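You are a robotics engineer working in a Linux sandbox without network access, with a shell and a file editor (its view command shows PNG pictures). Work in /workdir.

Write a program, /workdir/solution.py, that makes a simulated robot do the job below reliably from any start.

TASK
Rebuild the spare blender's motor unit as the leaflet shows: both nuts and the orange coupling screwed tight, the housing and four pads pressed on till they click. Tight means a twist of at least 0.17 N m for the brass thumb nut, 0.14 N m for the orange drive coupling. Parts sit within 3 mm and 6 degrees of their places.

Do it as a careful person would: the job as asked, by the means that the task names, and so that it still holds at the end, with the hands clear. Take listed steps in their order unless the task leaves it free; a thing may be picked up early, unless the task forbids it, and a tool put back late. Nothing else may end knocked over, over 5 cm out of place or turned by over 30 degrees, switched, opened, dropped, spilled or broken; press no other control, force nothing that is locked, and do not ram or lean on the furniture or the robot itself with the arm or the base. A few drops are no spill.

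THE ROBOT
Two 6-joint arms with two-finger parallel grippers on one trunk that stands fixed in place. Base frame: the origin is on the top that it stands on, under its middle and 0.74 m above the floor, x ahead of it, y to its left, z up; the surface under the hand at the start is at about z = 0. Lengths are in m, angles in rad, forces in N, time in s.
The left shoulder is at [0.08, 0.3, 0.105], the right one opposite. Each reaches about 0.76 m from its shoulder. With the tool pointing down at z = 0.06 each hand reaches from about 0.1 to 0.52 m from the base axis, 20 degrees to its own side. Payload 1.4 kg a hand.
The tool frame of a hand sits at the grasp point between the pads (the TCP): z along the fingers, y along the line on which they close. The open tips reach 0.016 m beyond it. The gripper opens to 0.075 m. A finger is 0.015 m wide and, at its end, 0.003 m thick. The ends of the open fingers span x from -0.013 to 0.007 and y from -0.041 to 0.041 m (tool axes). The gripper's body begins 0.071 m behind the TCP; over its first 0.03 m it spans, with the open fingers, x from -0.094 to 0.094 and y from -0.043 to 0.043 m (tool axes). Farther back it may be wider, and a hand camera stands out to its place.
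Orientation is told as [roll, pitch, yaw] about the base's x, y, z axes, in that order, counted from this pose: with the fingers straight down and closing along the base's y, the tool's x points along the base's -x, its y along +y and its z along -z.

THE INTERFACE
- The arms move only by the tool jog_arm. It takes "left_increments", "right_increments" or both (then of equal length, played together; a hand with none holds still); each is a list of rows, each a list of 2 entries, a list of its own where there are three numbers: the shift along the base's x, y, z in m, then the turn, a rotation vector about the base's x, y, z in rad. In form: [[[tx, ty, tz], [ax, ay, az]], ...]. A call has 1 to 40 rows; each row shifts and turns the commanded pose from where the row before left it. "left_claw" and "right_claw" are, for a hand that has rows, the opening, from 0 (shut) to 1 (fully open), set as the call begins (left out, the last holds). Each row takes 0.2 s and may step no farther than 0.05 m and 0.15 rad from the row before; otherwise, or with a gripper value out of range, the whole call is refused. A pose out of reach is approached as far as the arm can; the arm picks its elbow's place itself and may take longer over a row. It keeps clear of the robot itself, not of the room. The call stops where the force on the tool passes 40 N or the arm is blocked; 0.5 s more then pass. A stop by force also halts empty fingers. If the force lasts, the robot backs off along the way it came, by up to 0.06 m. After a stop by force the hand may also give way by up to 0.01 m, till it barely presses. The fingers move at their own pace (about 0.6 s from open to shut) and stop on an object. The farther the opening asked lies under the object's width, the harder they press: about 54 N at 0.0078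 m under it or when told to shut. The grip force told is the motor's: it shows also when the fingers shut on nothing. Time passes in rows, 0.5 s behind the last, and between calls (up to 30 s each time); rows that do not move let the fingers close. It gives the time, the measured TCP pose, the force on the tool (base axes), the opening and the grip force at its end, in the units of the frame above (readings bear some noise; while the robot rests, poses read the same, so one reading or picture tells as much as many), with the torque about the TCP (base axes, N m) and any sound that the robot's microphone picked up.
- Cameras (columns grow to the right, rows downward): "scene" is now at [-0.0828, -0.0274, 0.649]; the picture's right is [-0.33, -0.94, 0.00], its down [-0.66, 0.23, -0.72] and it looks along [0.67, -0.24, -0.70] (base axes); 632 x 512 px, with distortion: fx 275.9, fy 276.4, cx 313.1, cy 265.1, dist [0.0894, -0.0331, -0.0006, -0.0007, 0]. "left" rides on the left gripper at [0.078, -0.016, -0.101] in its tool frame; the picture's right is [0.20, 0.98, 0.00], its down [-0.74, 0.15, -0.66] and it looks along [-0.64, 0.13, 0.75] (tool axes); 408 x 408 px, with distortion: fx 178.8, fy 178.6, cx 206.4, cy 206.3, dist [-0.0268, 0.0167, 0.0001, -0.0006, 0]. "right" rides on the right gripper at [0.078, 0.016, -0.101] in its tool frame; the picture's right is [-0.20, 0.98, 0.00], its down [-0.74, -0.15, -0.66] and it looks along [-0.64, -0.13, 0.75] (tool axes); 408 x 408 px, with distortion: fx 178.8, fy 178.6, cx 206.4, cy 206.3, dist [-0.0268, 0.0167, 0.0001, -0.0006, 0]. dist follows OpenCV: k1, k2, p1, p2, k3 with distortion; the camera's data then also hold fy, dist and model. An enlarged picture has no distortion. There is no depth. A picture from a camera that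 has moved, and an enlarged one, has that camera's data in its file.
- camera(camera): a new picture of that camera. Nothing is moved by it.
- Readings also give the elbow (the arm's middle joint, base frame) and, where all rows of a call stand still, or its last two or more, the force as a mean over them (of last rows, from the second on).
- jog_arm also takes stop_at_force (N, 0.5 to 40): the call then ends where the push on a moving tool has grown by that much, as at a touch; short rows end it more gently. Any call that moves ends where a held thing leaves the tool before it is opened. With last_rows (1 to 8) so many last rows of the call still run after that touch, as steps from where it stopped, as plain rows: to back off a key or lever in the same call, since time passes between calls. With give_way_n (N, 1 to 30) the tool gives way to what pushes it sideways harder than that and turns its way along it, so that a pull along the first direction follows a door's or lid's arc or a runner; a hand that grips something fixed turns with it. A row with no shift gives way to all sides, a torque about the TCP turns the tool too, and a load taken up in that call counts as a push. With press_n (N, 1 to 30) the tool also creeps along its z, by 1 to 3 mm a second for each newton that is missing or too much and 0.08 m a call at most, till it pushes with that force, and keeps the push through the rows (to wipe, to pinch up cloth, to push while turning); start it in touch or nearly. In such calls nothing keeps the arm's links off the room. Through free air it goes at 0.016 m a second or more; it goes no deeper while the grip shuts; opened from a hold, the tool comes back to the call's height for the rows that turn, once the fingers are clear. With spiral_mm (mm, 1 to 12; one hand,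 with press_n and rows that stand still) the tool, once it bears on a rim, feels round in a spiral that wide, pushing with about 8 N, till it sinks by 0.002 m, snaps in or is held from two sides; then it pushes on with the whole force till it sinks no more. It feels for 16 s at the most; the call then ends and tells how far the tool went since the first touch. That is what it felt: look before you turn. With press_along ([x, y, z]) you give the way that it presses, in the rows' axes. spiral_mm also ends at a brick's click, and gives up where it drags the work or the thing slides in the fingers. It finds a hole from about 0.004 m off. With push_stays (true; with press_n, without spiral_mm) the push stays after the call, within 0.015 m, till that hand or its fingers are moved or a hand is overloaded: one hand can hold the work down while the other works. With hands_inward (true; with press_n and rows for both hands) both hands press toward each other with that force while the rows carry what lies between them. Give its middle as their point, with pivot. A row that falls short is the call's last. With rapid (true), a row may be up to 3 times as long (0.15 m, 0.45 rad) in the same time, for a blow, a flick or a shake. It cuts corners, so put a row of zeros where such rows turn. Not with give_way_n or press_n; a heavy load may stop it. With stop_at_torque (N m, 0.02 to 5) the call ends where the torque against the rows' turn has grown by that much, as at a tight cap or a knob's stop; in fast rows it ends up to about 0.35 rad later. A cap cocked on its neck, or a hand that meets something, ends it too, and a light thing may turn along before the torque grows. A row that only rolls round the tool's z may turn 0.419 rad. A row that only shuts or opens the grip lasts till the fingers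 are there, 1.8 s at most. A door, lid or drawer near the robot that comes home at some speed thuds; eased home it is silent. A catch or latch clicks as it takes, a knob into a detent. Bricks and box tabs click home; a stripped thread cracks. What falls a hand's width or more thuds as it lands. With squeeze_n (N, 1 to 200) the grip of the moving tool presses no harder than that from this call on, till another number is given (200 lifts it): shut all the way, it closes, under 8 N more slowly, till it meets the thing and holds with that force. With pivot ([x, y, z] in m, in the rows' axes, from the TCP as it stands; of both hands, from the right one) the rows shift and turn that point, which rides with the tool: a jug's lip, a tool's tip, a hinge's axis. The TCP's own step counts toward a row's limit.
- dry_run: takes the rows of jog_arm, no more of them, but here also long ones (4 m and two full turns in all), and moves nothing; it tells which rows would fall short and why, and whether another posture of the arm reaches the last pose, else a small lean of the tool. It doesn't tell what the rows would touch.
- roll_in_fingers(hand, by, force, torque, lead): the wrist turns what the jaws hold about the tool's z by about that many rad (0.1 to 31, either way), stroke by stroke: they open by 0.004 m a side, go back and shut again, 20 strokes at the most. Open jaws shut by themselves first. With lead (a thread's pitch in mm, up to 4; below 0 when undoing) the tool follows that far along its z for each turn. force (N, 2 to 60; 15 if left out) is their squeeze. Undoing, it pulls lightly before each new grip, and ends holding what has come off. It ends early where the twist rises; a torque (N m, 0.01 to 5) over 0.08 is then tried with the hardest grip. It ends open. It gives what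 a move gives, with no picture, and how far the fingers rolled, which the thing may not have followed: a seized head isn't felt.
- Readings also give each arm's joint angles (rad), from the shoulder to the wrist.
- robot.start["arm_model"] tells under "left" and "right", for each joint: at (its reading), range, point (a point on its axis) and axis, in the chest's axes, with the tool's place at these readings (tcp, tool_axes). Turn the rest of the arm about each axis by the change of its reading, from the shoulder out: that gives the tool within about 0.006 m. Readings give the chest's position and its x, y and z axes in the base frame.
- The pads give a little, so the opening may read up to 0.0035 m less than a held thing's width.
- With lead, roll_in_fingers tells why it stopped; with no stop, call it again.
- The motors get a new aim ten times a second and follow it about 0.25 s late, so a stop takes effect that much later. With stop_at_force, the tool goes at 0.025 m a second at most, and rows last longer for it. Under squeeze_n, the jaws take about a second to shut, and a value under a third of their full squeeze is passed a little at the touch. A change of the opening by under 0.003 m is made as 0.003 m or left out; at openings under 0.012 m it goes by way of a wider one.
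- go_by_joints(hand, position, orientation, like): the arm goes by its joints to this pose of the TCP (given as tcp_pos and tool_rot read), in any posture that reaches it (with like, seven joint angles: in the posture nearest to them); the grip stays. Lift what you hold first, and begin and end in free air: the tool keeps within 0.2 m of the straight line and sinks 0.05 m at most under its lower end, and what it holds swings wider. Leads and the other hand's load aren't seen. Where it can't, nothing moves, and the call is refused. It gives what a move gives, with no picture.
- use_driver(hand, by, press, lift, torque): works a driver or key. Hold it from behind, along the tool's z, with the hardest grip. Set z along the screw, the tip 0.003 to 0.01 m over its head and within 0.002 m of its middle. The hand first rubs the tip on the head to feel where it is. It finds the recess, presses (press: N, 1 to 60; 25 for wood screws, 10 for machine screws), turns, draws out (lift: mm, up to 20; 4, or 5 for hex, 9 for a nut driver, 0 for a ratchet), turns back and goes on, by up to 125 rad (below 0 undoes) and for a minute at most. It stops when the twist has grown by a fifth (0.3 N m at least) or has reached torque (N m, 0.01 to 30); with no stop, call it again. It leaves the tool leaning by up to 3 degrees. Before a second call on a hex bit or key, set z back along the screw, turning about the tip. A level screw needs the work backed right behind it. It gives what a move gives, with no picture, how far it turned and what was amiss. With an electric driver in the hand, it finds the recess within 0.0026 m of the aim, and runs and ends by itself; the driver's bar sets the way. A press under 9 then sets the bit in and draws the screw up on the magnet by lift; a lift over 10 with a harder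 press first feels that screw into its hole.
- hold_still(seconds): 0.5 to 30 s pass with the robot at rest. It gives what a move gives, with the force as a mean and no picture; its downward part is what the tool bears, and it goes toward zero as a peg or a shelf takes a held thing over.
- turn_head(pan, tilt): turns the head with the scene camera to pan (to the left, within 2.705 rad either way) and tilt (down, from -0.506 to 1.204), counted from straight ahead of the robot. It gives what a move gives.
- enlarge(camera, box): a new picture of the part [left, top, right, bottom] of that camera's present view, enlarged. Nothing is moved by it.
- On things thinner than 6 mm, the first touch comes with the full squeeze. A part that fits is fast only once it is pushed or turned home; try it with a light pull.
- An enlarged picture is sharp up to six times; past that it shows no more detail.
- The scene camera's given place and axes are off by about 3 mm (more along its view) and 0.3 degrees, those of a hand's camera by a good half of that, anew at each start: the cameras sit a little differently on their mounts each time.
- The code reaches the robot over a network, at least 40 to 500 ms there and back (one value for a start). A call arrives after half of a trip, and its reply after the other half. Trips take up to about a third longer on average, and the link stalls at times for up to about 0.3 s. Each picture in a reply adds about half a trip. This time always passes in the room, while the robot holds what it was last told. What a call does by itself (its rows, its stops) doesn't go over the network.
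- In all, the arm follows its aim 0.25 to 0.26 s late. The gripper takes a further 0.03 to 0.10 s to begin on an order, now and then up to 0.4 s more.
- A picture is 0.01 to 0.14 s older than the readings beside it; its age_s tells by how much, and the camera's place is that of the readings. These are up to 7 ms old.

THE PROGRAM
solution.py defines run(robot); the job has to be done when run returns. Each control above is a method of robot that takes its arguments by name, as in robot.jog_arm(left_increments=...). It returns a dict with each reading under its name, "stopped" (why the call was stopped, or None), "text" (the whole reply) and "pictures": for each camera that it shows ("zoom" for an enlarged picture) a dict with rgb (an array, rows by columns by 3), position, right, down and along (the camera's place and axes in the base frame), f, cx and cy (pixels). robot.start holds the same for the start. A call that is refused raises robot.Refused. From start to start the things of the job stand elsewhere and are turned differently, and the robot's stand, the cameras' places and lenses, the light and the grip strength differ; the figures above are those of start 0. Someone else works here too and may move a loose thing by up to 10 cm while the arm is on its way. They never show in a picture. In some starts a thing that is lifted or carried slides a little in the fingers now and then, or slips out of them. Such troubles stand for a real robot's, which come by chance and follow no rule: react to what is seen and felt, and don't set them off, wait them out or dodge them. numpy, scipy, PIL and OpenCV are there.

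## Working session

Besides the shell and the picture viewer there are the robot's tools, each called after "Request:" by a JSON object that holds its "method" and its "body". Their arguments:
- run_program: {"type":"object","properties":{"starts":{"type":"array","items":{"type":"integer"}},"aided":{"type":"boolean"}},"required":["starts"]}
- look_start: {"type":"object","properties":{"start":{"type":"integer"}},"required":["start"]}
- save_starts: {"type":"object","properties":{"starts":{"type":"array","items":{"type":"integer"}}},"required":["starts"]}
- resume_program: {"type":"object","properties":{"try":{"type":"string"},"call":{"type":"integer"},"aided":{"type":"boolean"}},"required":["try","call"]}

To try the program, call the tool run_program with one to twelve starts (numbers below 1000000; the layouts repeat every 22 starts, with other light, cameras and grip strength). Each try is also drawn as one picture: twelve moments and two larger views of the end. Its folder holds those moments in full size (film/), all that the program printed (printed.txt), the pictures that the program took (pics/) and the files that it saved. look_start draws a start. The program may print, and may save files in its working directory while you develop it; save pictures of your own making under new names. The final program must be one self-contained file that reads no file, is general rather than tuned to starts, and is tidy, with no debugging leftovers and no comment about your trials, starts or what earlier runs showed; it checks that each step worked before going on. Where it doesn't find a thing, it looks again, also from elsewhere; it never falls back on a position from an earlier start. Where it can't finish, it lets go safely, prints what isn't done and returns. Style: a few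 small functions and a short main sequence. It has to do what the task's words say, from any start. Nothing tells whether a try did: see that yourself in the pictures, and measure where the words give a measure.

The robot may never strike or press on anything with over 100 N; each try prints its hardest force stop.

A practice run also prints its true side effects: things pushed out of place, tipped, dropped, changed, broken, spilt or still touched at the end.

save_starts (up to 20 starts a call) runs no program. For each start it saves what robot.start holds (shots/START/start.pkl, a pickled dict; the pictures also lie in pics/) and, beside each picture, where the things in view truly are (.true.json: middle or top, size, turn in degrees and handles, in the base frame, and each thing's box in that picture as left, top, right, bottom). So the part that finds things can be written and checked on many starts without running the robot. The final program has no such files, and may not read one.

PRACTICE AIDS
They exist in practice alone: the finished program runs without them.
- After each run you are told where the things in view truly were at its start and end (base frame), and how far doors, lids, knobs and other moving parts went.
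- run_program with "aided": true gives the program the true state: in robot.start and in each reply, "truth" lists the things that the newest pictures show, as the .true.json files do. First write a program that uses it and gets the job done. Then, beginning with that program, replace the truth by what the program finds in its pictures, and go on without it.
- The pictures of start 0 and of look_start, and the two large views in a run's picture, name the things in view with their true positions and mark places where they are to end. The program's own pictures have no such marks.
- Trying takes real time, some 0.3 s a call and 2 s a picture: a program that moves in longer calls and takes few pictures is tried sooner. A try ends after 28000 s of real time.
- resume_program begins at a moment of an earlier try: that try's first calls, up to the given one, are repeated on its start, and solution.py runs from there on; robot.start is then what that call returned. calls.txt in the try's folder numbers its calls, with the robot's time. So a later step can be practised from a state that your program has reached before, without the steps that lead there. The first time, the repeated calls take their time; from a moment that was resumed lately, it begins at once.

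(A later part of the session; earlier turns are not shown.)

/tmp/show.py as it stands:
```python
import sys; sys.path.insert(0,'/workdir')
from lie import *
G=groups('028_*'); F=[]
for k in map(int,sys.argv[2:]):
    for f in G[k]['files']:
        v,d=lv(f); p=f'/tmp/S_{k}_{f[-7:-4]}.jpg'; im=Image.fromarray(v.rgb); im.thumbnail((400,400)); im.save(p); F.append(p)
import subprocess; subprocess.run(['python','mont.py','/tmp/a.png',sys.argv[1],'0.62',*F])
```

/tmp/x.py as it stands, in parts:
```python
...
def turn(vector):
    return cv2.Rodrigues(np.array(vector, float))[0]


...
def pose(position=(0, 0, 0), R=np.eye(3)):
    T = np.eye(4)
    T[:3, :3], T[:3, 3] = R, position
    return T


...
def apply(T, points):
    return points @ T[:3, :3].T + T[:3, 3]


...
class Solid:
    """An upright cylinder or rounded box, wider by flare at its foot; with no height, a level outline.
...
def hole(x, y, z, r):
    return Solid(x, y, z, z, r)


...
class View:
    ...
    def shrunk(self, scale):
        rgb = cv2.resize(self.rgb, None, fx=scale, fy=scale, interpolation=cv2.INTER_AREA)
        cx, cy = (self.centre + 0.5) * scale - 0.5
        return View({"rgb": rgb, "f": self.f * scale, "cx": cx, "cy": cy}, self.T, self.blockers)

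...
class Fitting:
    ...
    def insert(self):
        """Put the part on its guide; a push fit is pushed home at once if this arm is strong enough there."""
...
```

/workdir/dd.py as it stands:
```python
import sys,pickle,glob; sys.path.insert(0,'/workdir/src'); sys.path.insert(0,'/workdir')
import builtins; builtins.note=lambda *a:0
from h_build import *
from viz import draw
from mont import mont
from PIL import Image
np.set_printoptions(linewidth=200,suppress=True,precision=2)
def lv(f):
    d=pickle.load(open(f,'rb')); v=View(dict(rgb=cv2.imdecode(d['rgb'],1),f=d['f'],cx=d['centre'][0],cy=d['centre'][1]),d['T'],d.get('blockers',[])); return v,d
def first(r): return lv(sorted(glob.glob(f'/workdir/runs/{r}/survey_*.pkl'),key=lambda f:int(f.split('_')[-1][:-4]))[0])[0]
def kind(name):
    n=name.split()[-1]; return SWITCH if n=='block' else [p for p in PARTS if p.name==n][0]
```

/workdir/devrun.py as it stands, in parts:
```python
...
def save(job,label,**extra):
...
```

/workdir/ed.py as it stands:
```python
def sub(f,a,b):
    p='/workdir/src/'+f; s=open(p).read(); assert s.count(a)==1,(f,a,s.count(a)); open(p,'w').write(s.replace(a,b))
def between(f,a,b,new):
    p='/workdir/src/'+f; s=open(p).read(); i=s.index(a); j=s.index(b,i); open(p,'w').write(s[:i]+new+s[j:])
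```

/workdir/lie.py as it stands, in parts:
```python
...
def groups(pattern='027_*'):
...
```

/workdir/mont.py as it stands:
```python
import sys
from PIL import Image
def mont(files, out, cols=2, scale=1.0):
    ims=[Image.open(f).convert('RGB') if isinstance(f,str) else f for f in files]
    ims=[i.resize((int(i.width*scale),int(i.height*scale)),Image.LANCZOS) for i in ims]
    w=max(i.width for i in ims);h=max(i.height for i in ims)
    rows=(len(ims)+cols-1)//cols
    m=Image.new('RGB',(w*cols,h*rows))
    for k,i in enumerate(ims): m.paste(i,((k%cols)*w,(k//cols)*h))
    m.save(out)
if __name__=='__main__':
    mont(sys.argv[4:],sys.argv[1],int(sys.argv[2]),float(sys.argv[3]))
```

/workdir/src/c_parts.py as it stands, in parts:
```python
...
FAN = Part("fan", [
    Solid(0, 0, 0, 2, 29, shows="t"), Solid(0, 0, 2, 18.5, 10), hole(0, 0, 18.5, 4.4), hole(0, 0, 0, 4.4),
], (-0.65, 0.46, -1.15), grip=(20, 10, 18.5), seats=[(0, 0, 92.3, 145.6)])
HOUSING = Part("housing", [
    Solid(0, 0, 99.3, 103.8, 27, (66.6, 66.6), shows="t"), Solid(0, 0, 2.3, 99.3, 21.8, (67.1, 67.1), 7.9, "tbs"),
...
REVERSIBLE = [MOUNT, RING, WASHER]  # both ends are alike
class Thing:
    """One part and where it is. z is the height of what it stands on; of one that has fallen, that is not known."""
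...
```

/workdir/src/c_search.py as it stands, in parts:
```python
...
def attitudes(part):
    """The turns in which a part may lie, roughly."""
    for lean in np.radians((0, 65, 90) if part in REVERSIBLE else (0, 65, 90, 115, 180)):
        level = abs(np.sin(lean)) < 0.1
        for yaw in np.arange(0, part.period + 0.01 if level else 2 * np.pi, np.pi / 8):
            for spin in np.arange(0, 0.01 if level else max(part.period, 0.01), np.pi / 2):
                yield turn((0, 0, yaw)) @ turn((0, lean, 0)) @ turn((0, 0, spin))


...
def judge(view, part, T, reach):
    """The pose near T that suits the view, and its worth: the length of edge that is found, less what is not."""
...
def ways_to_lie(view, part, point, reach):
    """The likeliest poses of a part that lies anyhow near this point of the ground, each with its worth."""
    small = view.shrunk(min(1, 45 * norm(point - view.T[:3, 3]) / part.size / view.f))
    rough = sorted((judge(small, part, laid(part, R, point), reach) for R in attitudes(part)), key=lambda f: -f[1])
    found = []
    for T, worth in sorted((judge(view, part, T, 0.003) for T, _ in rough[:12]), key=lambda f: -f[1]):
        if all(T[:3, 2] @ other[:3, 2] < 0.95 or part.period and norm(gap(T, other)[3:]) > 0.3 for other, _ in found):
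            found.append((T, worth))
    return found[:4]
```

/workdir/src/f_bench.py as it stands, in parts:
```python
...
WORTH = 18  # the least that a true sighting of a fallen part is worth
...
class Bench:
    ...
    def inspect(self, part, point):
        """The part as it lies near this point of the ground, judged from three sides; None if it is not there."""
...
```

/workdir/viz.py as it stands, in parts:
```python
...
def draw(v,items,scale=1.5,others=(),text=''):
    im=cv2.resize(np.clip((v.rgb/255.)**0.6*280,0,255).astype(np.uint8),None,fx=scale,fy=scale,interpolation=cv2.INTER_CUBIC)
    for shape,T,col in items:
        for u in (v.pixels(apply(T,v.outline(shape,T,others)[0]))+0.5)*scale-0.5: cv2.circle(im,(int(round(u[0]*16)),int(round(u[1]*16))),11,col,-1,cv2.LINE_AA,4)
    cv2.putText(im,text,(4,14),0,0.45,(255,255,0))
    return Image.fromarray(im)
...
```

View /tmp/a.png

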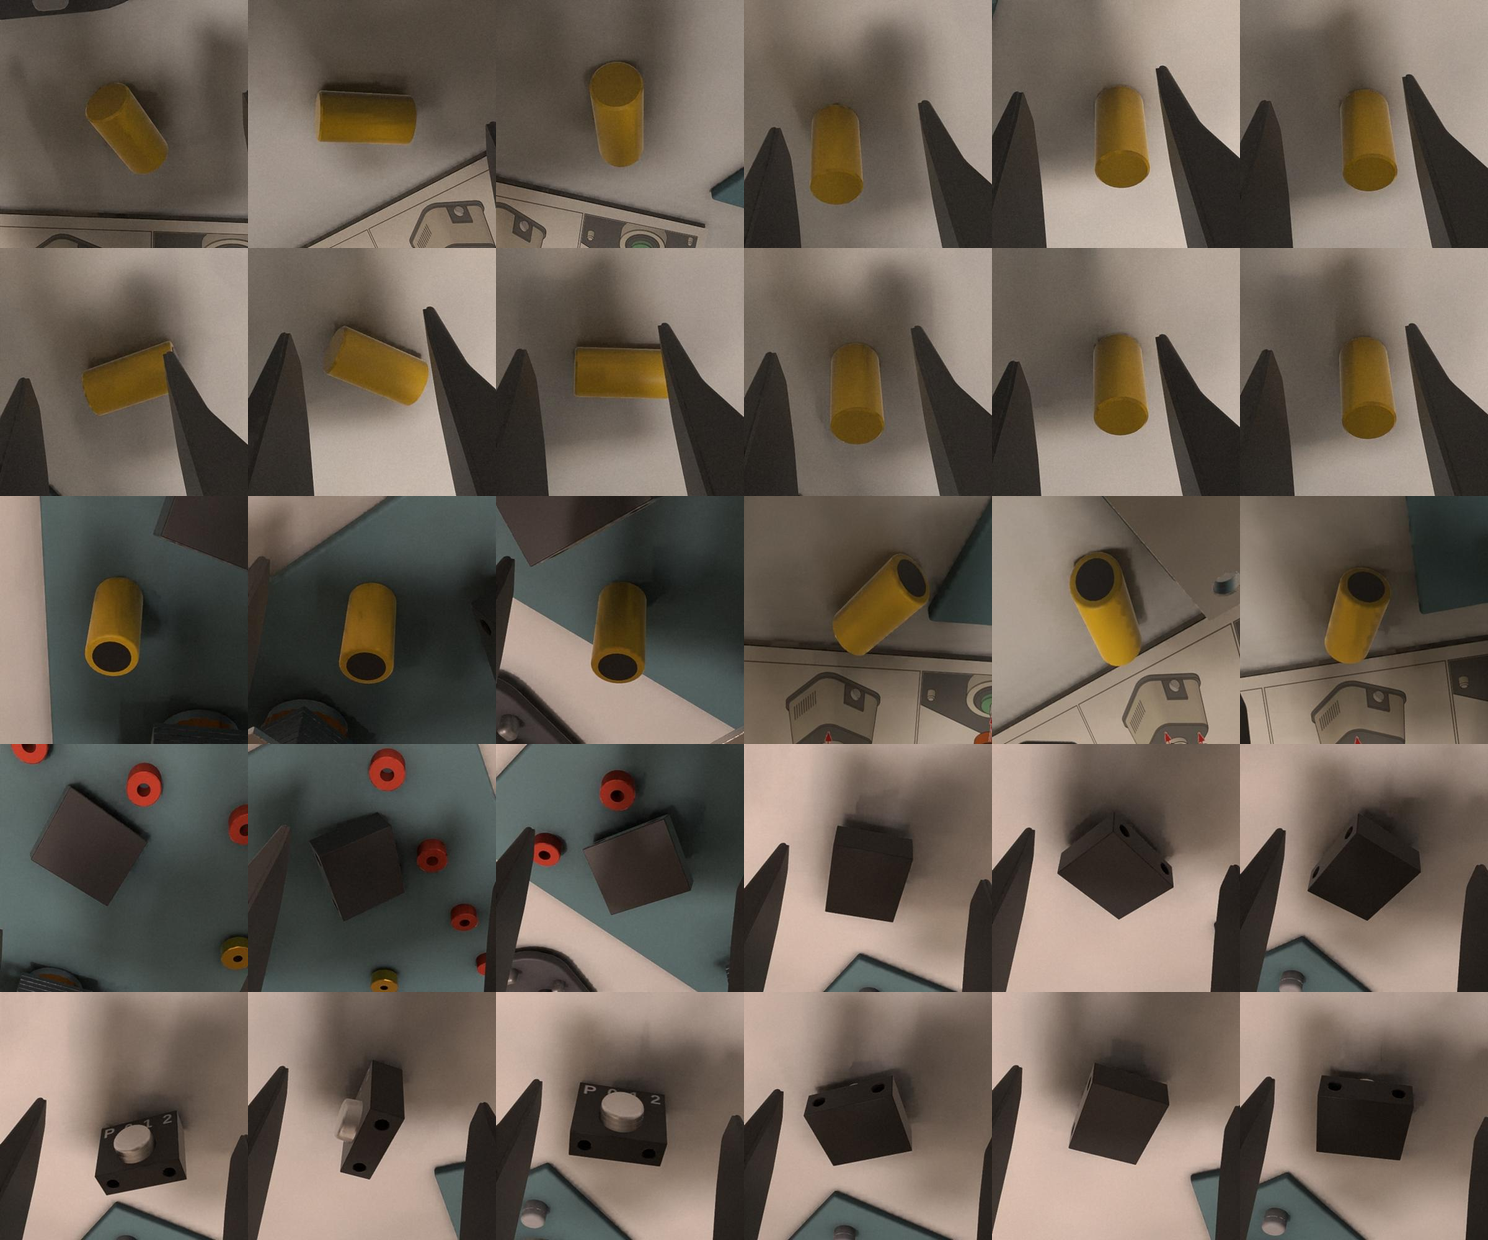

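```bash
cd /workdir && cp -r src src_v028 && cat ed.py && python - <<'E'
from ed import *
sub('src/c_parts.py','''    Solid(0, 0, 0, 2, 29, shows="t"), Solid(0, 0, 2, 18.5, 10), hole(0, 0, 18.5, 4.4), hole(0, 0, 0, 4.4),
''','''    Solid(0, 0, 0, 2, 29, shows="t"), Solid(0, 0, 2, 18.5, 10), hole(0, 0, 18.5, 4.4), hole(0, 0, 0, 4.4),
    hole(0, 0, 0, 28.6),
''')
sub('src/c_search.py','''(0, 65, 90) if part in REVERSIBLE else (0, 65, 90, 115, 180)''','''(0, 30, 65, 90) if part in REVERSIBLE else (0, 30, 65, 90, 115, 150, 180)''')
E
cat > /tmp/t5.py <<'E'
import sys,time; sys.path.insert(0,'/workdir')
from lie import *
import f_bench as F, builtins
from multiprocessing import Pool
LAB={'028':{0:90,3:0,4:-1,8:-1,9:-1,10:-1,11:-1,17:-1,20:-1,50:90,51:'?',52:90,53:0,54:0,55:'?',56:147,58:-1,61:90,62:180,63:90,64:180,65:180,66:180,67:-1,77:'?',78:-1,80:-1,82:-1,104:0,105:'?',107:83,109:83,110:-1,112:-1,117:90,118:0,119:180,121:180,122:180,132:90,133:0,134:90,135:0,137:180,141:90,150:0,151:85,152:0,153:0,154:119,155:'?',156:180,157:119,163:90},
 '027':{0:180,1:-1,9:83,12:-1,13:-1,26:180,27:-1,30:90,31:0,33:-1,40:90,43:33,44:-1,49:64,51:0,52:'?'}}
class B:
    def __init__(s,files): s.files=files
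    def close_views(s,part,point):
        for f in s.files: yield lv(f)[0]
def one(a):
    run,k,g,lab=a; part=g['part']; out=[]; t0=time.time()
    def note(tag,*x):
        if tag=='lying': out.append('%.0f@%d'%(x[3]*100,np.degrees(np.arccos(np.clip(x[2][2,2],-1,1)))))
        if tag=='verdicts': out.append(x[0])
    builtins.note=note
    th=F.Bench.inspect(B(g['files']),part,np.r_[g['point'][:2],0.004])
    got=None if th is None else int(np.degrees(np.arccos(np.clip(th.T[2,2],-1,1))))
    if th is not None:
        v=lv(g['files'][0])[0]; draw(v,[(part.shape,judge(v,part,th.T,0.008)[0],(0,255,0))],400/v.rgb.shape[1],[],f'{k} {lab}').save(f'/tmp/L_{run}_{k:03d}.jpg')
    l2=180-lab if part in REVERSIBLE and lab!='?' and lab>90 else lab
    ok='?' if lab=='?' else 'ok' if (got is None if lab<0 else got is not None and abs(got-l2)<15) else 'BAD'
    return f"{ok:3s} {run} {k} {part.name} true {lab} got {got}: "+' '.join(out)+' %.0fs'%(time.time()-t0)
J=[]
for run in LAB:
    G=groups(run+'_*'); J+=[(run,k,G[k],l) for k,l in LAB[run].items() if len(sys.argv)<2 or G[k]['part'].name in sys.argv[1:] or f'{run}:{k}' in sys.argv[1:]]
with Pool(2) as p:
    for r in p.imap(one,J): print(r,flush=True)
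E
python - <<'E'
from ed import *
between('src/f_bench.py','    def inspect(self, part, point):','    def views(self):','''    def inspect(self, part, point):
        """The part as it lies near this point of the ground, judged from three sides; None if it is not there."""
        views, poses, point, reach = [], [], np.array(point), 0.02 + part.size / 2
        for view in itertools.islice(self.close_views(part, point), 3):
            found = ways_to_lie(view, part, point, reach)
            note("lying", Thing(part, found[0][0]), view, found[0][0], found[0][1] / 100, point, reach)
            views, poses = views + [view], poses + [T for T, worth in found if worth > 0.7 * WORTH]
            if found[0][1] > WORTH:
                point[:2], reach = apply(found[0][0], part.middle)[:2], 0.012 + part.size / 4
        verdicts = [[judge(view, part, T, 0.012 + part.size / 8) for view in views] for T in poses]
        best = max(verdicts, key=lambda fits: sum(worth for _, worth in fits), default=[])
        note("verdicts", str(sorted({(round(sum(w for _, w in v)), round(np.degrees(np.arccos(v[0][0][2, 2])))) for v in verdicts})[::-1][:5]))
        if sum(worth for _, worth in best) < WORTH * (1 + len(best) / 2):
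            return None
        return Thing(part, max(best, key=lambda f: f[1])[0], fallen=True)

''')
E
sed -n '/def inspect/,/def search/p' src/f_bench.py; time OMP_NUM_THREADS=1 python /tmp/t5.py
```

```text
< truncated: earlier output is in /tmp/bash_jobs.1000/b1122414dbd7/stdout >
@36 9@108 3@117 [] 17s
ok  028 10 pad true -1 got None: 6@115 5@117 9@77 [] 17s
ok  028 11 pad true -1 got None: 5@86 0@0 12@86 [] 13s
ok  028 17 pad true -1 got None: 13@88 0@92 1@90 [(10, 88), (2, 92), (-5, 98), (-16, 110)] 18s
ok  028 20 pad true -1 got None: 1@93 0@0 12@67 [] 8s
ok  028 50 switch true 90 got 90: 30@88 30@90 39@86 [(117, 90), (116, 90), (90, 88), (88, 89), (82, 92)] 60s
?   028 51 switch true ? got 89: 39@89 47@90 37@90 [(131, 90), (116, 90), (112, 90), (107, 84), (101, 95)] 59s
ok  028 52 switch true 90 got 91: 35@90 45@91 37@92 [(122, 91), (114, 89), (110, 89), (109, 89), (109, 82)] 63s
ok  028 53 switch true 0 got 0: 42@1 51@0 42@0 [(133, 1), (123, 1), (108, 179), (104, 179), (83, 90)] 63s
ok  028 54 motor true 0 got 0: 37@0 44@0 45@0 [(125, 1), (124, 1), (62, 1), (50, 2), (35, 85)] 42s
?   028 55 coupling true ? got None: 10@131 0@0 0@0 [] 6s
ok  028 56 mount true 147 got 146: 15@94 26@145 11@114 [(47, 147), (26, 118), (26, 63), (22, 69), (17, 94)] 17s
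ok  028 58 mount true -1 got None: 4@131 9@87 9@70 [] 18s
ok  028 61 capacitor true 90 got 86: 30@85 24@84 31@87 [(83, 88), (83, 86), (82, 88), (81, 90), (76, 90)] 17s
BAD 028 62 capacitor true 180 got 1: 27@1 27@178 28@178 [(83, 1), (82, 178), (82, 1), (81, 179), (81, 178)] 18s
ok  028 63 capacitor true 90 got 87: 24@99 31@88 22@93 [(74, 86), (74, 84), (73, 88), (71, 89), (70, 94)] 17s
BAD 028 64 capacitor true 180 got 1: 29@178 27@1 29@1 [(88, 1), (86, 1), (83, 179), (82, 179), (26, 95)] 17s
BAD 028 65 fan true 180 got 1: 26@1 26@0 27@82 [(60, 1), (57, 1), (53, 0), (27, 83), (26, 177)] 18s
BAD 028 66 fan true 180 got 1: 22@63 24@0 29@1 [(61, 1), (57, 1), (25, 64), (23, 175), (22, 124)] 17s
ok  028 67 fan true -1 got None: 10@76 9@116 12@60 [] 13s
?   028 77 ring true ? got None: 0@0 0@0 0@0 [] 4s
ok  028 78 ring true -1 got None: 7@116 18@116 0@0 [(19, 91), (18, 117), (17, 64), (4, 60)] 8s
ok  028 80 ring true -1 got None: 10@108 3@91 14@124 [(15, 56), (13, 124), (-6, 52), (-9, 127)] 17s
ok  028 82 ring true -1 got None: 12@99 12@113 12@58 [] 14s
BAD 028 104 mount true 0 got None: 10@110 7@80 12@71 [] 15s
?   028 105 mount true ? got None: 10@109 0@0 12@108 [] 12s
ok  028 107 motor true 83 got 82: 19@62 15@119 41@82 [(61, 83), (44, 62), (41, 10), (40, 94), (39, 94)] 43s
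ok  028 109 motor true 83 got 69: 20@12 21@68 21@68 [(60, 70), (45, 86), (43, 12), (42, 12), (38, 63)] 42s
ok  028 110 motor true -1 got None: 18@116 19@3 11@122 [(27, 116), (26, 4), (17, 72), (15, 113), (15, 87)] 38s
ok  028 112 motor true -1 got None: 18@88 19@63 13@112 [(39, 111), (39, 62), (33, 88), (31, 112), (30, 114)] 45s
ok  028 117 nut true 90 got 90: 41@90 40@89 31@90 [(116, 90), (113, 90), (66, 89), (48, 83), (46, 114)] 20s
ok  028 118 nut true 0 got 0: 40@0 40@0 30@3 [(110, 1), (108, 1), (105, 1), (72, 180), (70, 180)] 19s
ok  028 119 nut true 180 got 178: 32@179 29@179 32@178 [(94, 179), (93, 179), (91, 179), (75, 3), (73, 3)] 18s
BAD 028 121 fan true 180 got None: 17@179 16@178 20@84 [(45, 180), (40, 180), (16, 109), (15, 98), (14, 100)] 18s
BAD 028 122 fan true 180 got None: 24@85 23@85 17@179 [(32, 179), (31, 180), (26, 180), (19, 86), (18, 84)] 16s
ok  028 132 pad true 90 got 87: 26@85 34@87 24@89 [(84, 85), (76, 85), (62, 85), (58, 94), (55, 94)] 17s
ok  028 133 pad true 0 got 3: 35@3 28@0 35@3 [(96, 4), (95, 4), (67, 177), (65, 177), (39, 161)] 16s
ok  028 134 switch true 90 got 89: 44@90 40@86 45@89 [(128, 90), (128, 89), (127, 90), (126, 90), (119, 90)] 72s
ok  028 135 switch true 0 got 0: 37@179 49@0 43@1 [(128, 1), (115, 1), (107, 179)] 68s
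ok  028 137 nut true 180 got 177: 29@178 36@177 32@179 [(99, 178), (97, 178), (65, 5), (64, 5), (62, 5)] 21s
ok  028 141 nut true 90 got 90: 31@90 28@91 23@88 [(81, 90), (80, 90), (77, 90), (38, 89), (32, 74)] 20s
ok  028 150 ring true 0 got 0: 61@179 57@0 61@0 [(178, 1), (177, 1), (174, 179), (173, 179), (39, 108)] 19s
ok  028 151 coupling true 85 got 84: 34@83 31@84 30@84 [(96, 84), (95, 84), (94, 84), (65, 95), (58, 95)] 19s
Still running in the background as job /tmp/bash_jobs.1000/b1122414dbd7 (pid 10908).Traceback (most recent call last):
  File "<stdin>", line 2, in <module>
  File "/workdir/ed.py", line 2, in sub
    p='/workdir/src/'+f; s=open(p).read(); assert s.count(a)==1,(f,a,s.count(a)); open(p,'w').write(s.replace(a,b))
                           ~~~~^^^
FileNotFoundError: [Errno 2] No such file or directory: '/workdir/src/src/c_parts.py'
Traceback (most recent call last):
  File "<stdin>", line 2, in <module>
  File "/workdir/ed.py", line 4, in between
    p='/workdir/src/'+f; s=open(p).read(); i=s.index(a); j=s.index(b,i); open(p,'w').write(s[:i]+new+s[j:])
                           ~~~~^^^
FileNotFoundError: [Errno 2] No such file or directory: '/workdir/src/src/f_bench.py'
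```

```bash
cd /workdir && kill -- -$(cat /tmp/bash_jobs.1000/b1122414dbd7/pid); cat ed.py; tail -n 8 /tmp/bash_jobs.1000/b1122414dbd7/stdout; python mont.py /tmp/a.png 4 0.9 /tmp/L_028_065.jpg /tmp/L_028_066.jpg /tmp/L_028_107.jpg /tmp/L_028_109.jpg; cp /tmp/a.png /tmp/b.png; OMP_NUM_THREADS=1 python /tmp/show.py 6 65 66 121 122 104 105 55 77
```

```text
def sub(f,a,b):
    p='/workdir/src/'+f; s=open(p).read(); assert s.count(a)==1,(f,a,s.count(a)); open(p,'w').write(s.replace(a,b))
def between(f,a,b,new):
    p='/workdir/src/'+f; s=open(p).read(); i=s.index(a); j=s.index(b,i); open(p,'w').write(s[:i]+new+s[j:])
ok  028 137 nut true 180 got 177: 29@178 36@177 32@179 [(99, 178), (97, 178), (65, 5), (64, 5), (62, 5)] 21s
ok  028 141 nut true 90 got 90: 31@90 28@91 23@88 [(81, 90), (80, 90), (77, 90), (38, 89), (32, 74)] 20s
ok  028 150 ring true 0 got 0: 61@179 57@0 61@0 [(178, 1), (177, 1), (174, 179), (173, 179), (39, 108)] 19s
ok  028 151 coupling true 85 got 84: 34@83 31@84 30@84 [(96, 84), (95, 84), (94, 84), (65, 95), (58, 95)] 19s
ok  028 152 coupling true 0 got 0: 34@0 25@179 29@0 [(91, 0), (87, 0), (74, 180), (73, 180), (29, 100)] 19s
ok  028 153 capacitor true 0 got 0: 43@0 38@0 39@0 [(119, 1), (118, 1), (81, 179), (58, 179), (46, 175)] 19s
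ok  028 154 switch true 119 got 116: 32@116 29@115 25@122 [(91, 116), (88, 117), (86, 64), (85, 64), (84, 116)] 63s
?   028 155 switch true ? got 89: 31@87 45@89 40@90 [(116, 90), (113, 93), (112, 90), (111, 87), (107, 90)] 62s
```

View /tmp/a.png

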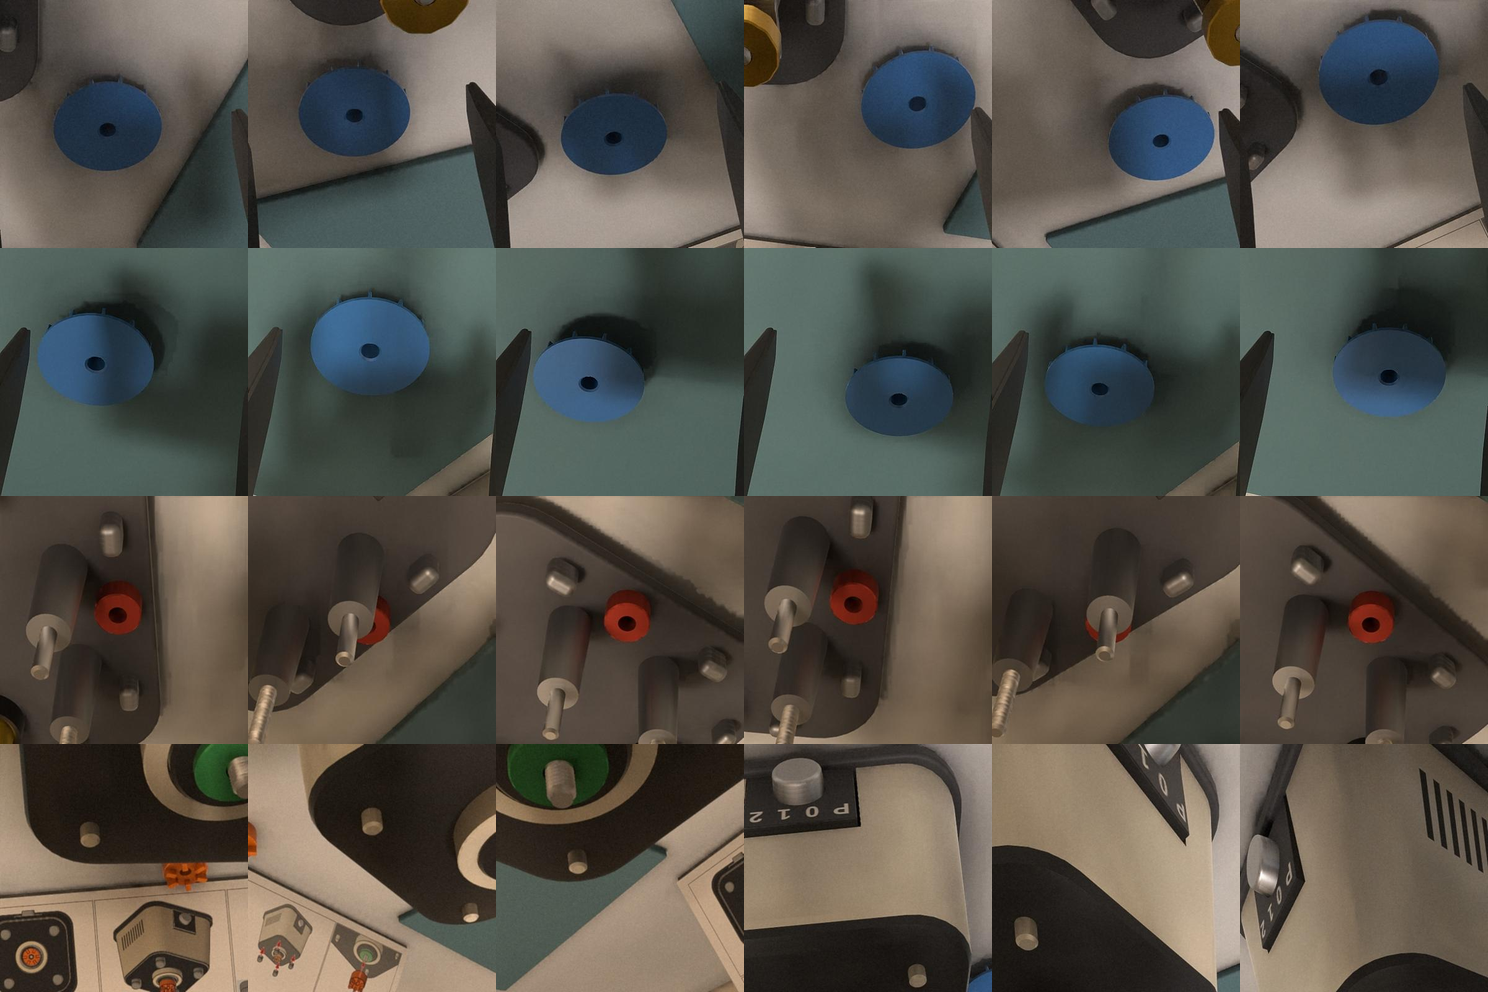

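```bash
cd /workdir && python - <<'E'
from ed import *
sub('c_parts.py','''    Solid(0, 0, 0, 2, 29, shows="t"), Solid(0, 0, 2, 18.5, 10), hole(0, 0, 18.5, 4.4), hole(0, 0, 0, 4.4),
''','''    Solid(0, 0, 0, 2, 29, shows="t"), Solid(0, 0, 2, 18.5, 10), hole(0, 0, 18.5, 4.4), hole(0, 0, 0, 4.4),
    hole(0, 0, 0, 28.6),
''')
sub('c_search.py','''    for lean in np.radians((0, 65, 90) if part in REVERSIBLE else (0, 65, 90, 115, 180)):''','''    for lean in np.radians((0, 30, 65, 90, 115, 150, 180)[:4 if part in REVERSIBLE else 7]):''')
sub('c_search.py','''    small = view.shrunk(min(1, 45 * norm(point - view.T[:3, 3]) / part.size / view.f))
    rough = sorted((judge(small, part,''','''    rough = sorted((judge(view, part,''')
between('f_bench.py','    def inspect(self, part, point):','    def views(self):','''    def inspect(self, part, point):
        """The part as it lies near this point of the ground, judged from three sides; None if it is not there."""
        views, poses, point, reach = [], [], np.array(point), 0.02 + part.size / 2
        for view in itertools.islice(self.close_views(part, point), 3):
            views.append(view.shrunk(min(1, 50 * norm(point - view.T[:3, 3]) / part.size / view.f)))
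            found = ways_to_lie(views[-1], part, point, reach)
            note("lying", Thing(part, found[0][0]), view, found[0][0], found[0][1] / 100, point, reach)
            poses += [T for T, worth in found if worth > 0.7 * WORTH]
            if found[0][1] > WORTH:
                point[:2], reach = apply(found[0][0], part.middle)[:2], 0.012 + part.size / 4
        verdicts = [[judge(view, part, T, 0.012 + part.size / 8) for view in views] for T in poses]
        best = max(verdicts, key=lambda fits: sum(worth for _, worth in fits), default=[])
        note("verdicts", str(sorted({(round(sum(w for _, w in v)), round(np.degrees(np.arccos(v[0][0][2, 2])))) for v in verdicts})[::-1][:5]))
        if sum(worth for _, worth in best) < WORTH * (1 + len(best) / 2):
            return None
        return Thing(part, max(best, key=lambda f: f[1])[0], fallen=True)

''')
E
sed -i "s/np.r_\[g\['point'\]\[:2\],0.004\]/np.r_[g['point'][:2],0.0147 if (run,k) in (('028',104),('028',105)) else 0.004]/" /tmp/t5.py
time OMP_NUM_THREADS=1 timeout 570 python /tmp/t5.py capacitor fan motor mount nut 028:156 028:157 028:154
```

```text
ok  028 0 capacitor true 90 got 88: 28@90 42@88 32@88 [(105, 88), (103, 91), (97, 91), (78, 88), (77, 86)] 25s
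ok  028 3 nut true 0 got 0: 30@3 34@1 39@0 [(101, 4), (97, 4), (93, 4), (57, 179), (55, 179)] 27s
ok  028 54 motor true 0 got 0: 18@3 36@0 35@0 [(98, 1), (97, 1), (88, 3)] 61s
BAD 028 56 mount true 147 got 33: 27@33 31@33 28@33 [(83, 33), (80, 147), (79, 33), (77, 147), (74, 147)] 30s
ok  028 58 mount true -1 got None: 4@48 9@87 9@141 [] 30s
ok  028 61 capacitor true 90 got 87: 22@88 23@86 27@87 [(77, 88), (76, 88), (74, 88), (64, 90), (63, 92)] 28s
ok  028 62 capacitor true 180 got 179: 25@176 23@179 25@179 [(71, 179), (68, 176), (55, 1), (53, 1)] 26s
ok  028 63 capacitor true 90 got 88: 23@101 30@88 23@91 [(72, 87), (71, 87), (70, 84), (59, 82), (59, 81)] 21s
ok  028 64 capacitor true 180 got 178: 28@178 23@178 24@179 [(75, 179), (64, 1), (61, 1), (58, 1), (12, 92)] 20s
ok  028 65 fan true 180 got 178: 25@178 24@178 21@178 [(76, 178), (73, 178), (72, 178), (61, 0), (59, 0)] 21s
ok  028 66 fan true 180 got 178: 24@178 21@178 28@178 [(77, 178), (75, 178), (72, 178), (69, 0), (17, 121)] 22s
ok  028 67 fan true -1 got None: 11@125 10@135 7@60 [] 17s
BAD 028 104 mount true 0 got 178: 34@1 13@1 34@0 [(81, 178), (80, 179), (80, 1), (74, 1), (73, 1)] 18s
?   028 105 mount true ? got 0: 29@179 10@177 35@0 [(70, 4), (69, 179), (69, 1), (68, 177)] 18s
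ok  028 107 motor true 83 got 83: 14@85 11@119 26@82 [(53, 83), (47, 85)] 57s
BAD 028 109 motor true 83 got 40: 11@139 11@51 18@42 [(48, 41), (42, 139), (20, 61), (14, 71)] 42s
ok  028 110 motor true -1 got None: 13@29 17@117 12@24 [(17, 117), (14, 30)] 47s
ok  028 112 motor true -1 got None: 13@173 11@122 11@90 [(31, 174)] 45s
ok  028 117 nut true 90 got 90: 41@90 40@89 29@90 [(110, 90), (107, 90), (57, 89), (19, 117), (12, 63)] 20s
ok  028 118 nut true 0 got 0: 37@0 38@0 31@3 [(105, 0), (104, 1), (102, 1), (62, 180), (53, 180)] 22s
ok  028 119 nut true 180 got 179: 32@179 28@178 31@178 [(92, 179), (91, 179), (90, 179), (71, 3), (68, 3)] 20s
ok  028 121 fan true 180 got 178: 25@177 27@177 24@178 [(73, 177), (71, 177), (12, 97), (9, 109), (9, 101)] 19s
ok  028 122 fan true 180 got 177: 23@177 25@177 25@177 [(70, 177), (69, 177), (18, 87), (12, 100), (6, 88)] 24s
ok  028 137 nut true 180 got 177: 29@178 32@177 31@179 [(94, 179), (93, 179), (91, 179), (57, 5), (4, 100)] 19s
ok  028 141 nut true 90 got 90: 29@90 26@90 22@89 [(79, 90), (76, 90), (8, 115)] 20s
ok  028 153 capacitor true 0 got 0: 44@0 36@1 37@0 [(116, 1), (115, 1), (113, 1), (80, 179), (78, 179)] 20s
ok  028 154 switch true 119 got 116: 35@116 15@68 23@122 [(77, 116), (76, 64), (75, 64), (73, 117), (71, 63)] 92s
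BAD 028 156 switch true 180 got 0: 41@0 41@0 43@0 [(125, 0), (113, 1), (106, 180), (97, 178), (96, 177)] 102s
BAD 028 157 switch true 119 got 89: 39@89 32@89 38@90 [(109, 90), (95, 90), (94, 90), (86, 90), (82, 90)] 93s
ok  028 163 mount true 90 got 87: 27@91 34@92 26@88 [(88, 88), (86, 92), (85, 88), (83, 88), (10, 141)] 23s
ok  027 0 nut true 180 got 178: 32@178 29@178 27@178 [(89, 178), (88, 178), (79, 3), (74, 2), (35, 66)] 29s
ok  027 1 nut true -1 got None: 12@62 11@64 13@33 [(17, 33)] 20s
real	9m30.014s
user	0m2.900s
sys	0m0.205s
```

```bash
cd /workdir && cat > /tmp/t6.py <<'E'
import sys; sys.path.insert(0,'/workdir')
from lie import *
import subprocess
G=groups('028_*'); F=[]
for k in (156,135):
  for f in G[k]['files'][::2]:
    v,d=lv(f); T=d['fit']
    for j,TT in enumerate([T,T@pose(2*SWITCH.middle,turn((np.pi,0,0)))]):
        TT,w=judge(v,SWITCH,TT,0.003); p=f'/tmp/S_{k}_{f[-7:-4]}_{j}.jpg'; draw(v,[(SWITCH.shape,TT,(0,255,0))],480/v.rgb.shape[1],[],f'{k} {w:.0f} z{TT[2,2]:.1f}').save(p); F.append(p)
for k in (107,):
  for f in G[k]['files']+G[109]['files'][:1]:
    v,d=lv(f); p=f'/tmp/S_{k}_{f[-7:-4]}.jpg'; draw(v,[(MOTOR.shape,lv(G[k]['files'][2])[1]['fit'],(0,255,0))],480/v.rgb.shape[1],[],f'{k}').save(p); F.append(p)
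subprocess.run(['python','mont.py','/tmp/a.png','4','0.8',*F])
E
OMP_NUM_THREADS=1 python /tmp/t6.py
```

```text
(no output)
```

View /tmp/a.png

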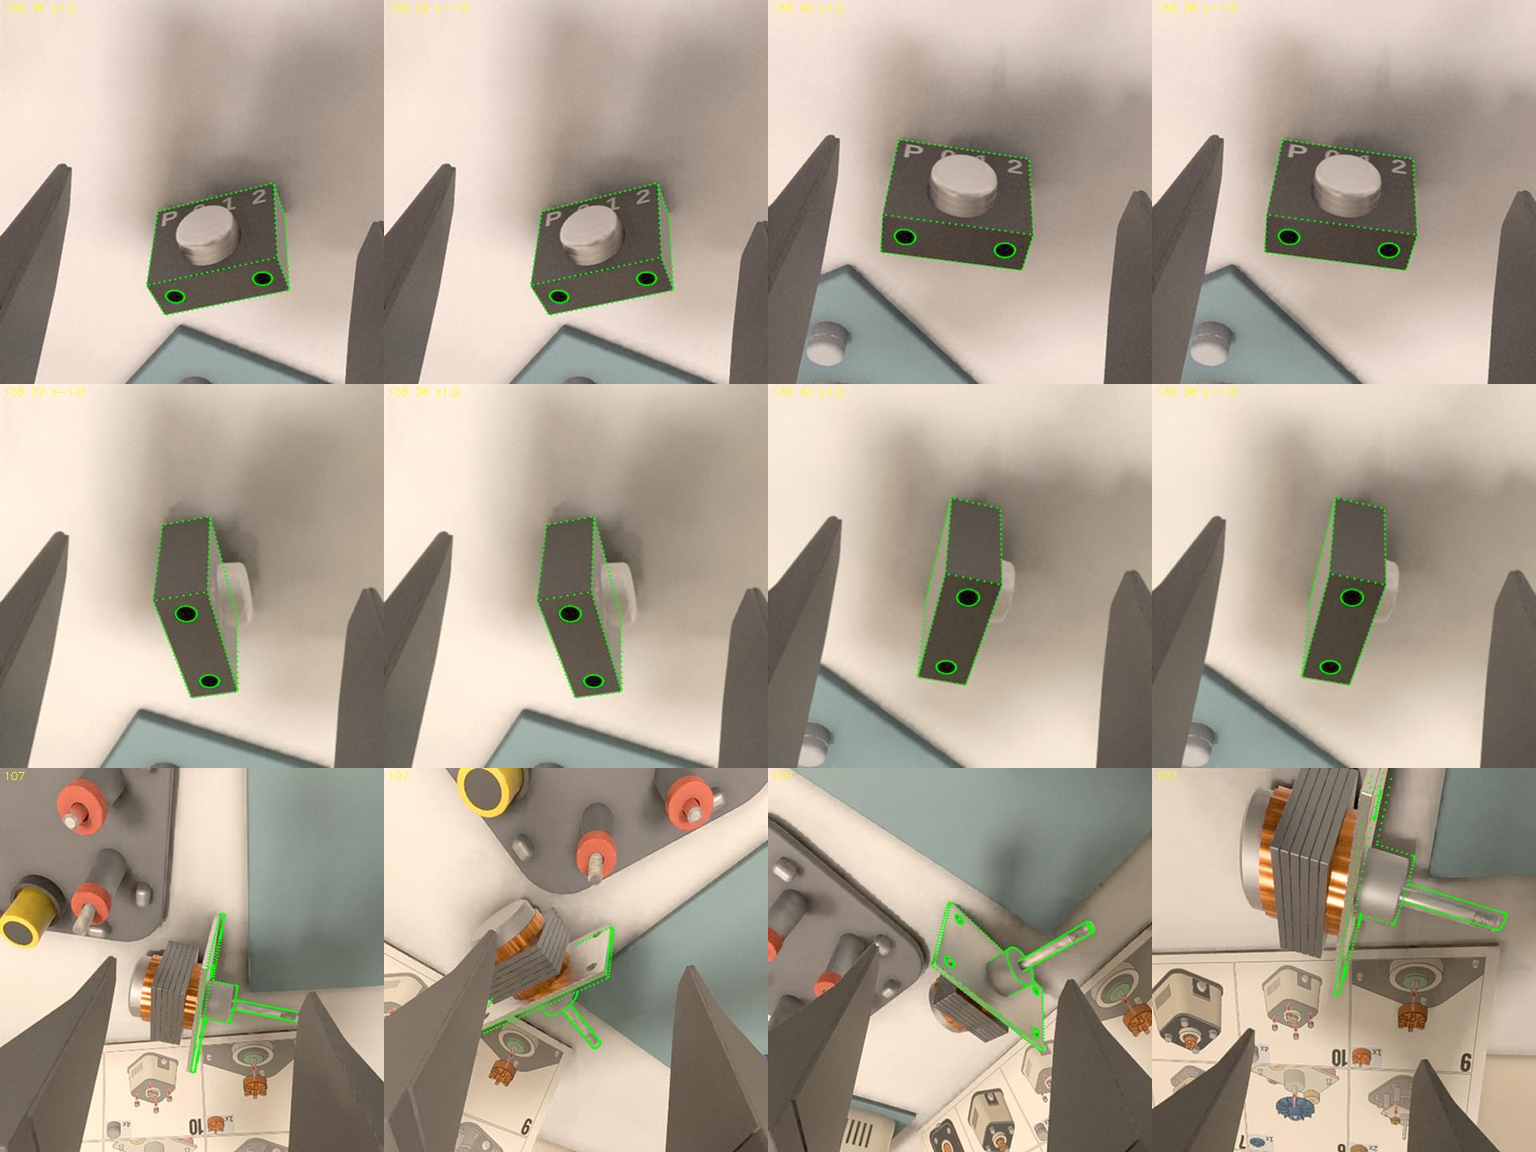

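```bash
cd /workdir && cat > /tmp/t6.py <<'E'
import sys; sys.path.insert(0,'/workdir')
from lie import *
import subprocess
G=groups('028_*'); F=[]
for k in (156,135,157):
  for f in G[k]['files']:
    v,d=lv(f); T=d['fit']; out=[]
    for j,R in enumerate([np.eye(3),turn((np.pi,0,0)),turn((0,np.pi,0)),turn((0,0,np.pi))]):
        TT=T@pose(SWITCH.middle-R@SWITCH.middle,R)
        TT,w=judge(v,SWITCH,TT,0.003); p=f'/tmp/S_{k}_{f[-7:-4]}_{j}.jpg'; draw(v,[(SWITCH.shape,TT,(0,255,0))],480/v.rgb.shape[1],[],f'{k} {w:.0f} z{TT[2,2]:.1f}').save(p)
        if k==156 or k==135 and f==G[k]['files'][1]: F.append(p)
        out.append((round(w),round(TT[2,2],1),round(TT[0,0],1)))
    print(k,out)
subprocess.run(['python','mont.py','/tmp/a.png','4','0.7',*F])
E
OMP_NUM_THREADS=1 python /tmp/t6.py
```

```text
156 [(46, np.float64(1.0), np.float64(-0.7)), (39, np.float64(-1.0), np.float64(-0.7)), (41, np.float64(-1.0), np.float64(0.7)), (42, np.float64(1.0), np.float64(0.7))]
156 [(44, np.float64(1.0), np.float64(-0.7)), (35, np.float64(-1.0), np.float64(-0.7)), (34, np.float64(-1.0), np.float64(0.7)), (42, np.float64(1.0), np.float64(0.7))]
156 [(43, np.float64(1.0), np.float64(-0.7)), (36, np.float64(-1.0), np.float64(-0.7)), (39, np.float64(-1.0), np.float64(0.7)), (38, np.float64(1.0), np.float64(0.7))]
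135 [(37, np.float64(-1.0), np.float64(0.8)), (36, np.float64(1.0), np.float64(0.8)), (36, np.float64(1.0), np.float64(-0.8)), (36, np.float64(-1.0), np.float64(-0.8))]
135 [(49, np.float64(1.0), np.float64(-0.7)), (35, np.float64(-1.0), np.float64(-0.7)), (37, np.float64(-1.0), np.float64(0.7)), (40, np.float64(1.0), np.float64(0.7))]
135 [(43, np.float64(1.0), np.float64(-0.8)), (36, np.float64(-1.0), np.float64(-0.8)), (33, np.float64(-1.0), np.float64(0.8)), (39, np.float64(1.0), np.float64(0.8))]
157 [(46, np.float64(0.0), np.float64(0.0)), (40, np.float64(-0.0), np.float64(0.0)), (38, np.float64(-0.0), np.float64(-0.0)), (40, np.float64(0.0), np.float64(-0.0))]
157 [(35, np.float64(0.0), np.float64(-0.0)), (35, np.float64(-0.0), np.float64(-0.0)), (32, np.float64(-0.0), np.float64(0.0)), (33, np.float64(0.0), np.float64(0.0))]
157 [(41, np.float64(-0.0), np.float64(0.0)), (33, np.float64(0.0), np.float64(0.0)), (32, np.float64(0.0), np.float64(-0.0)), (37, np.float64(-0.0), np.float64(-0.0))]
```

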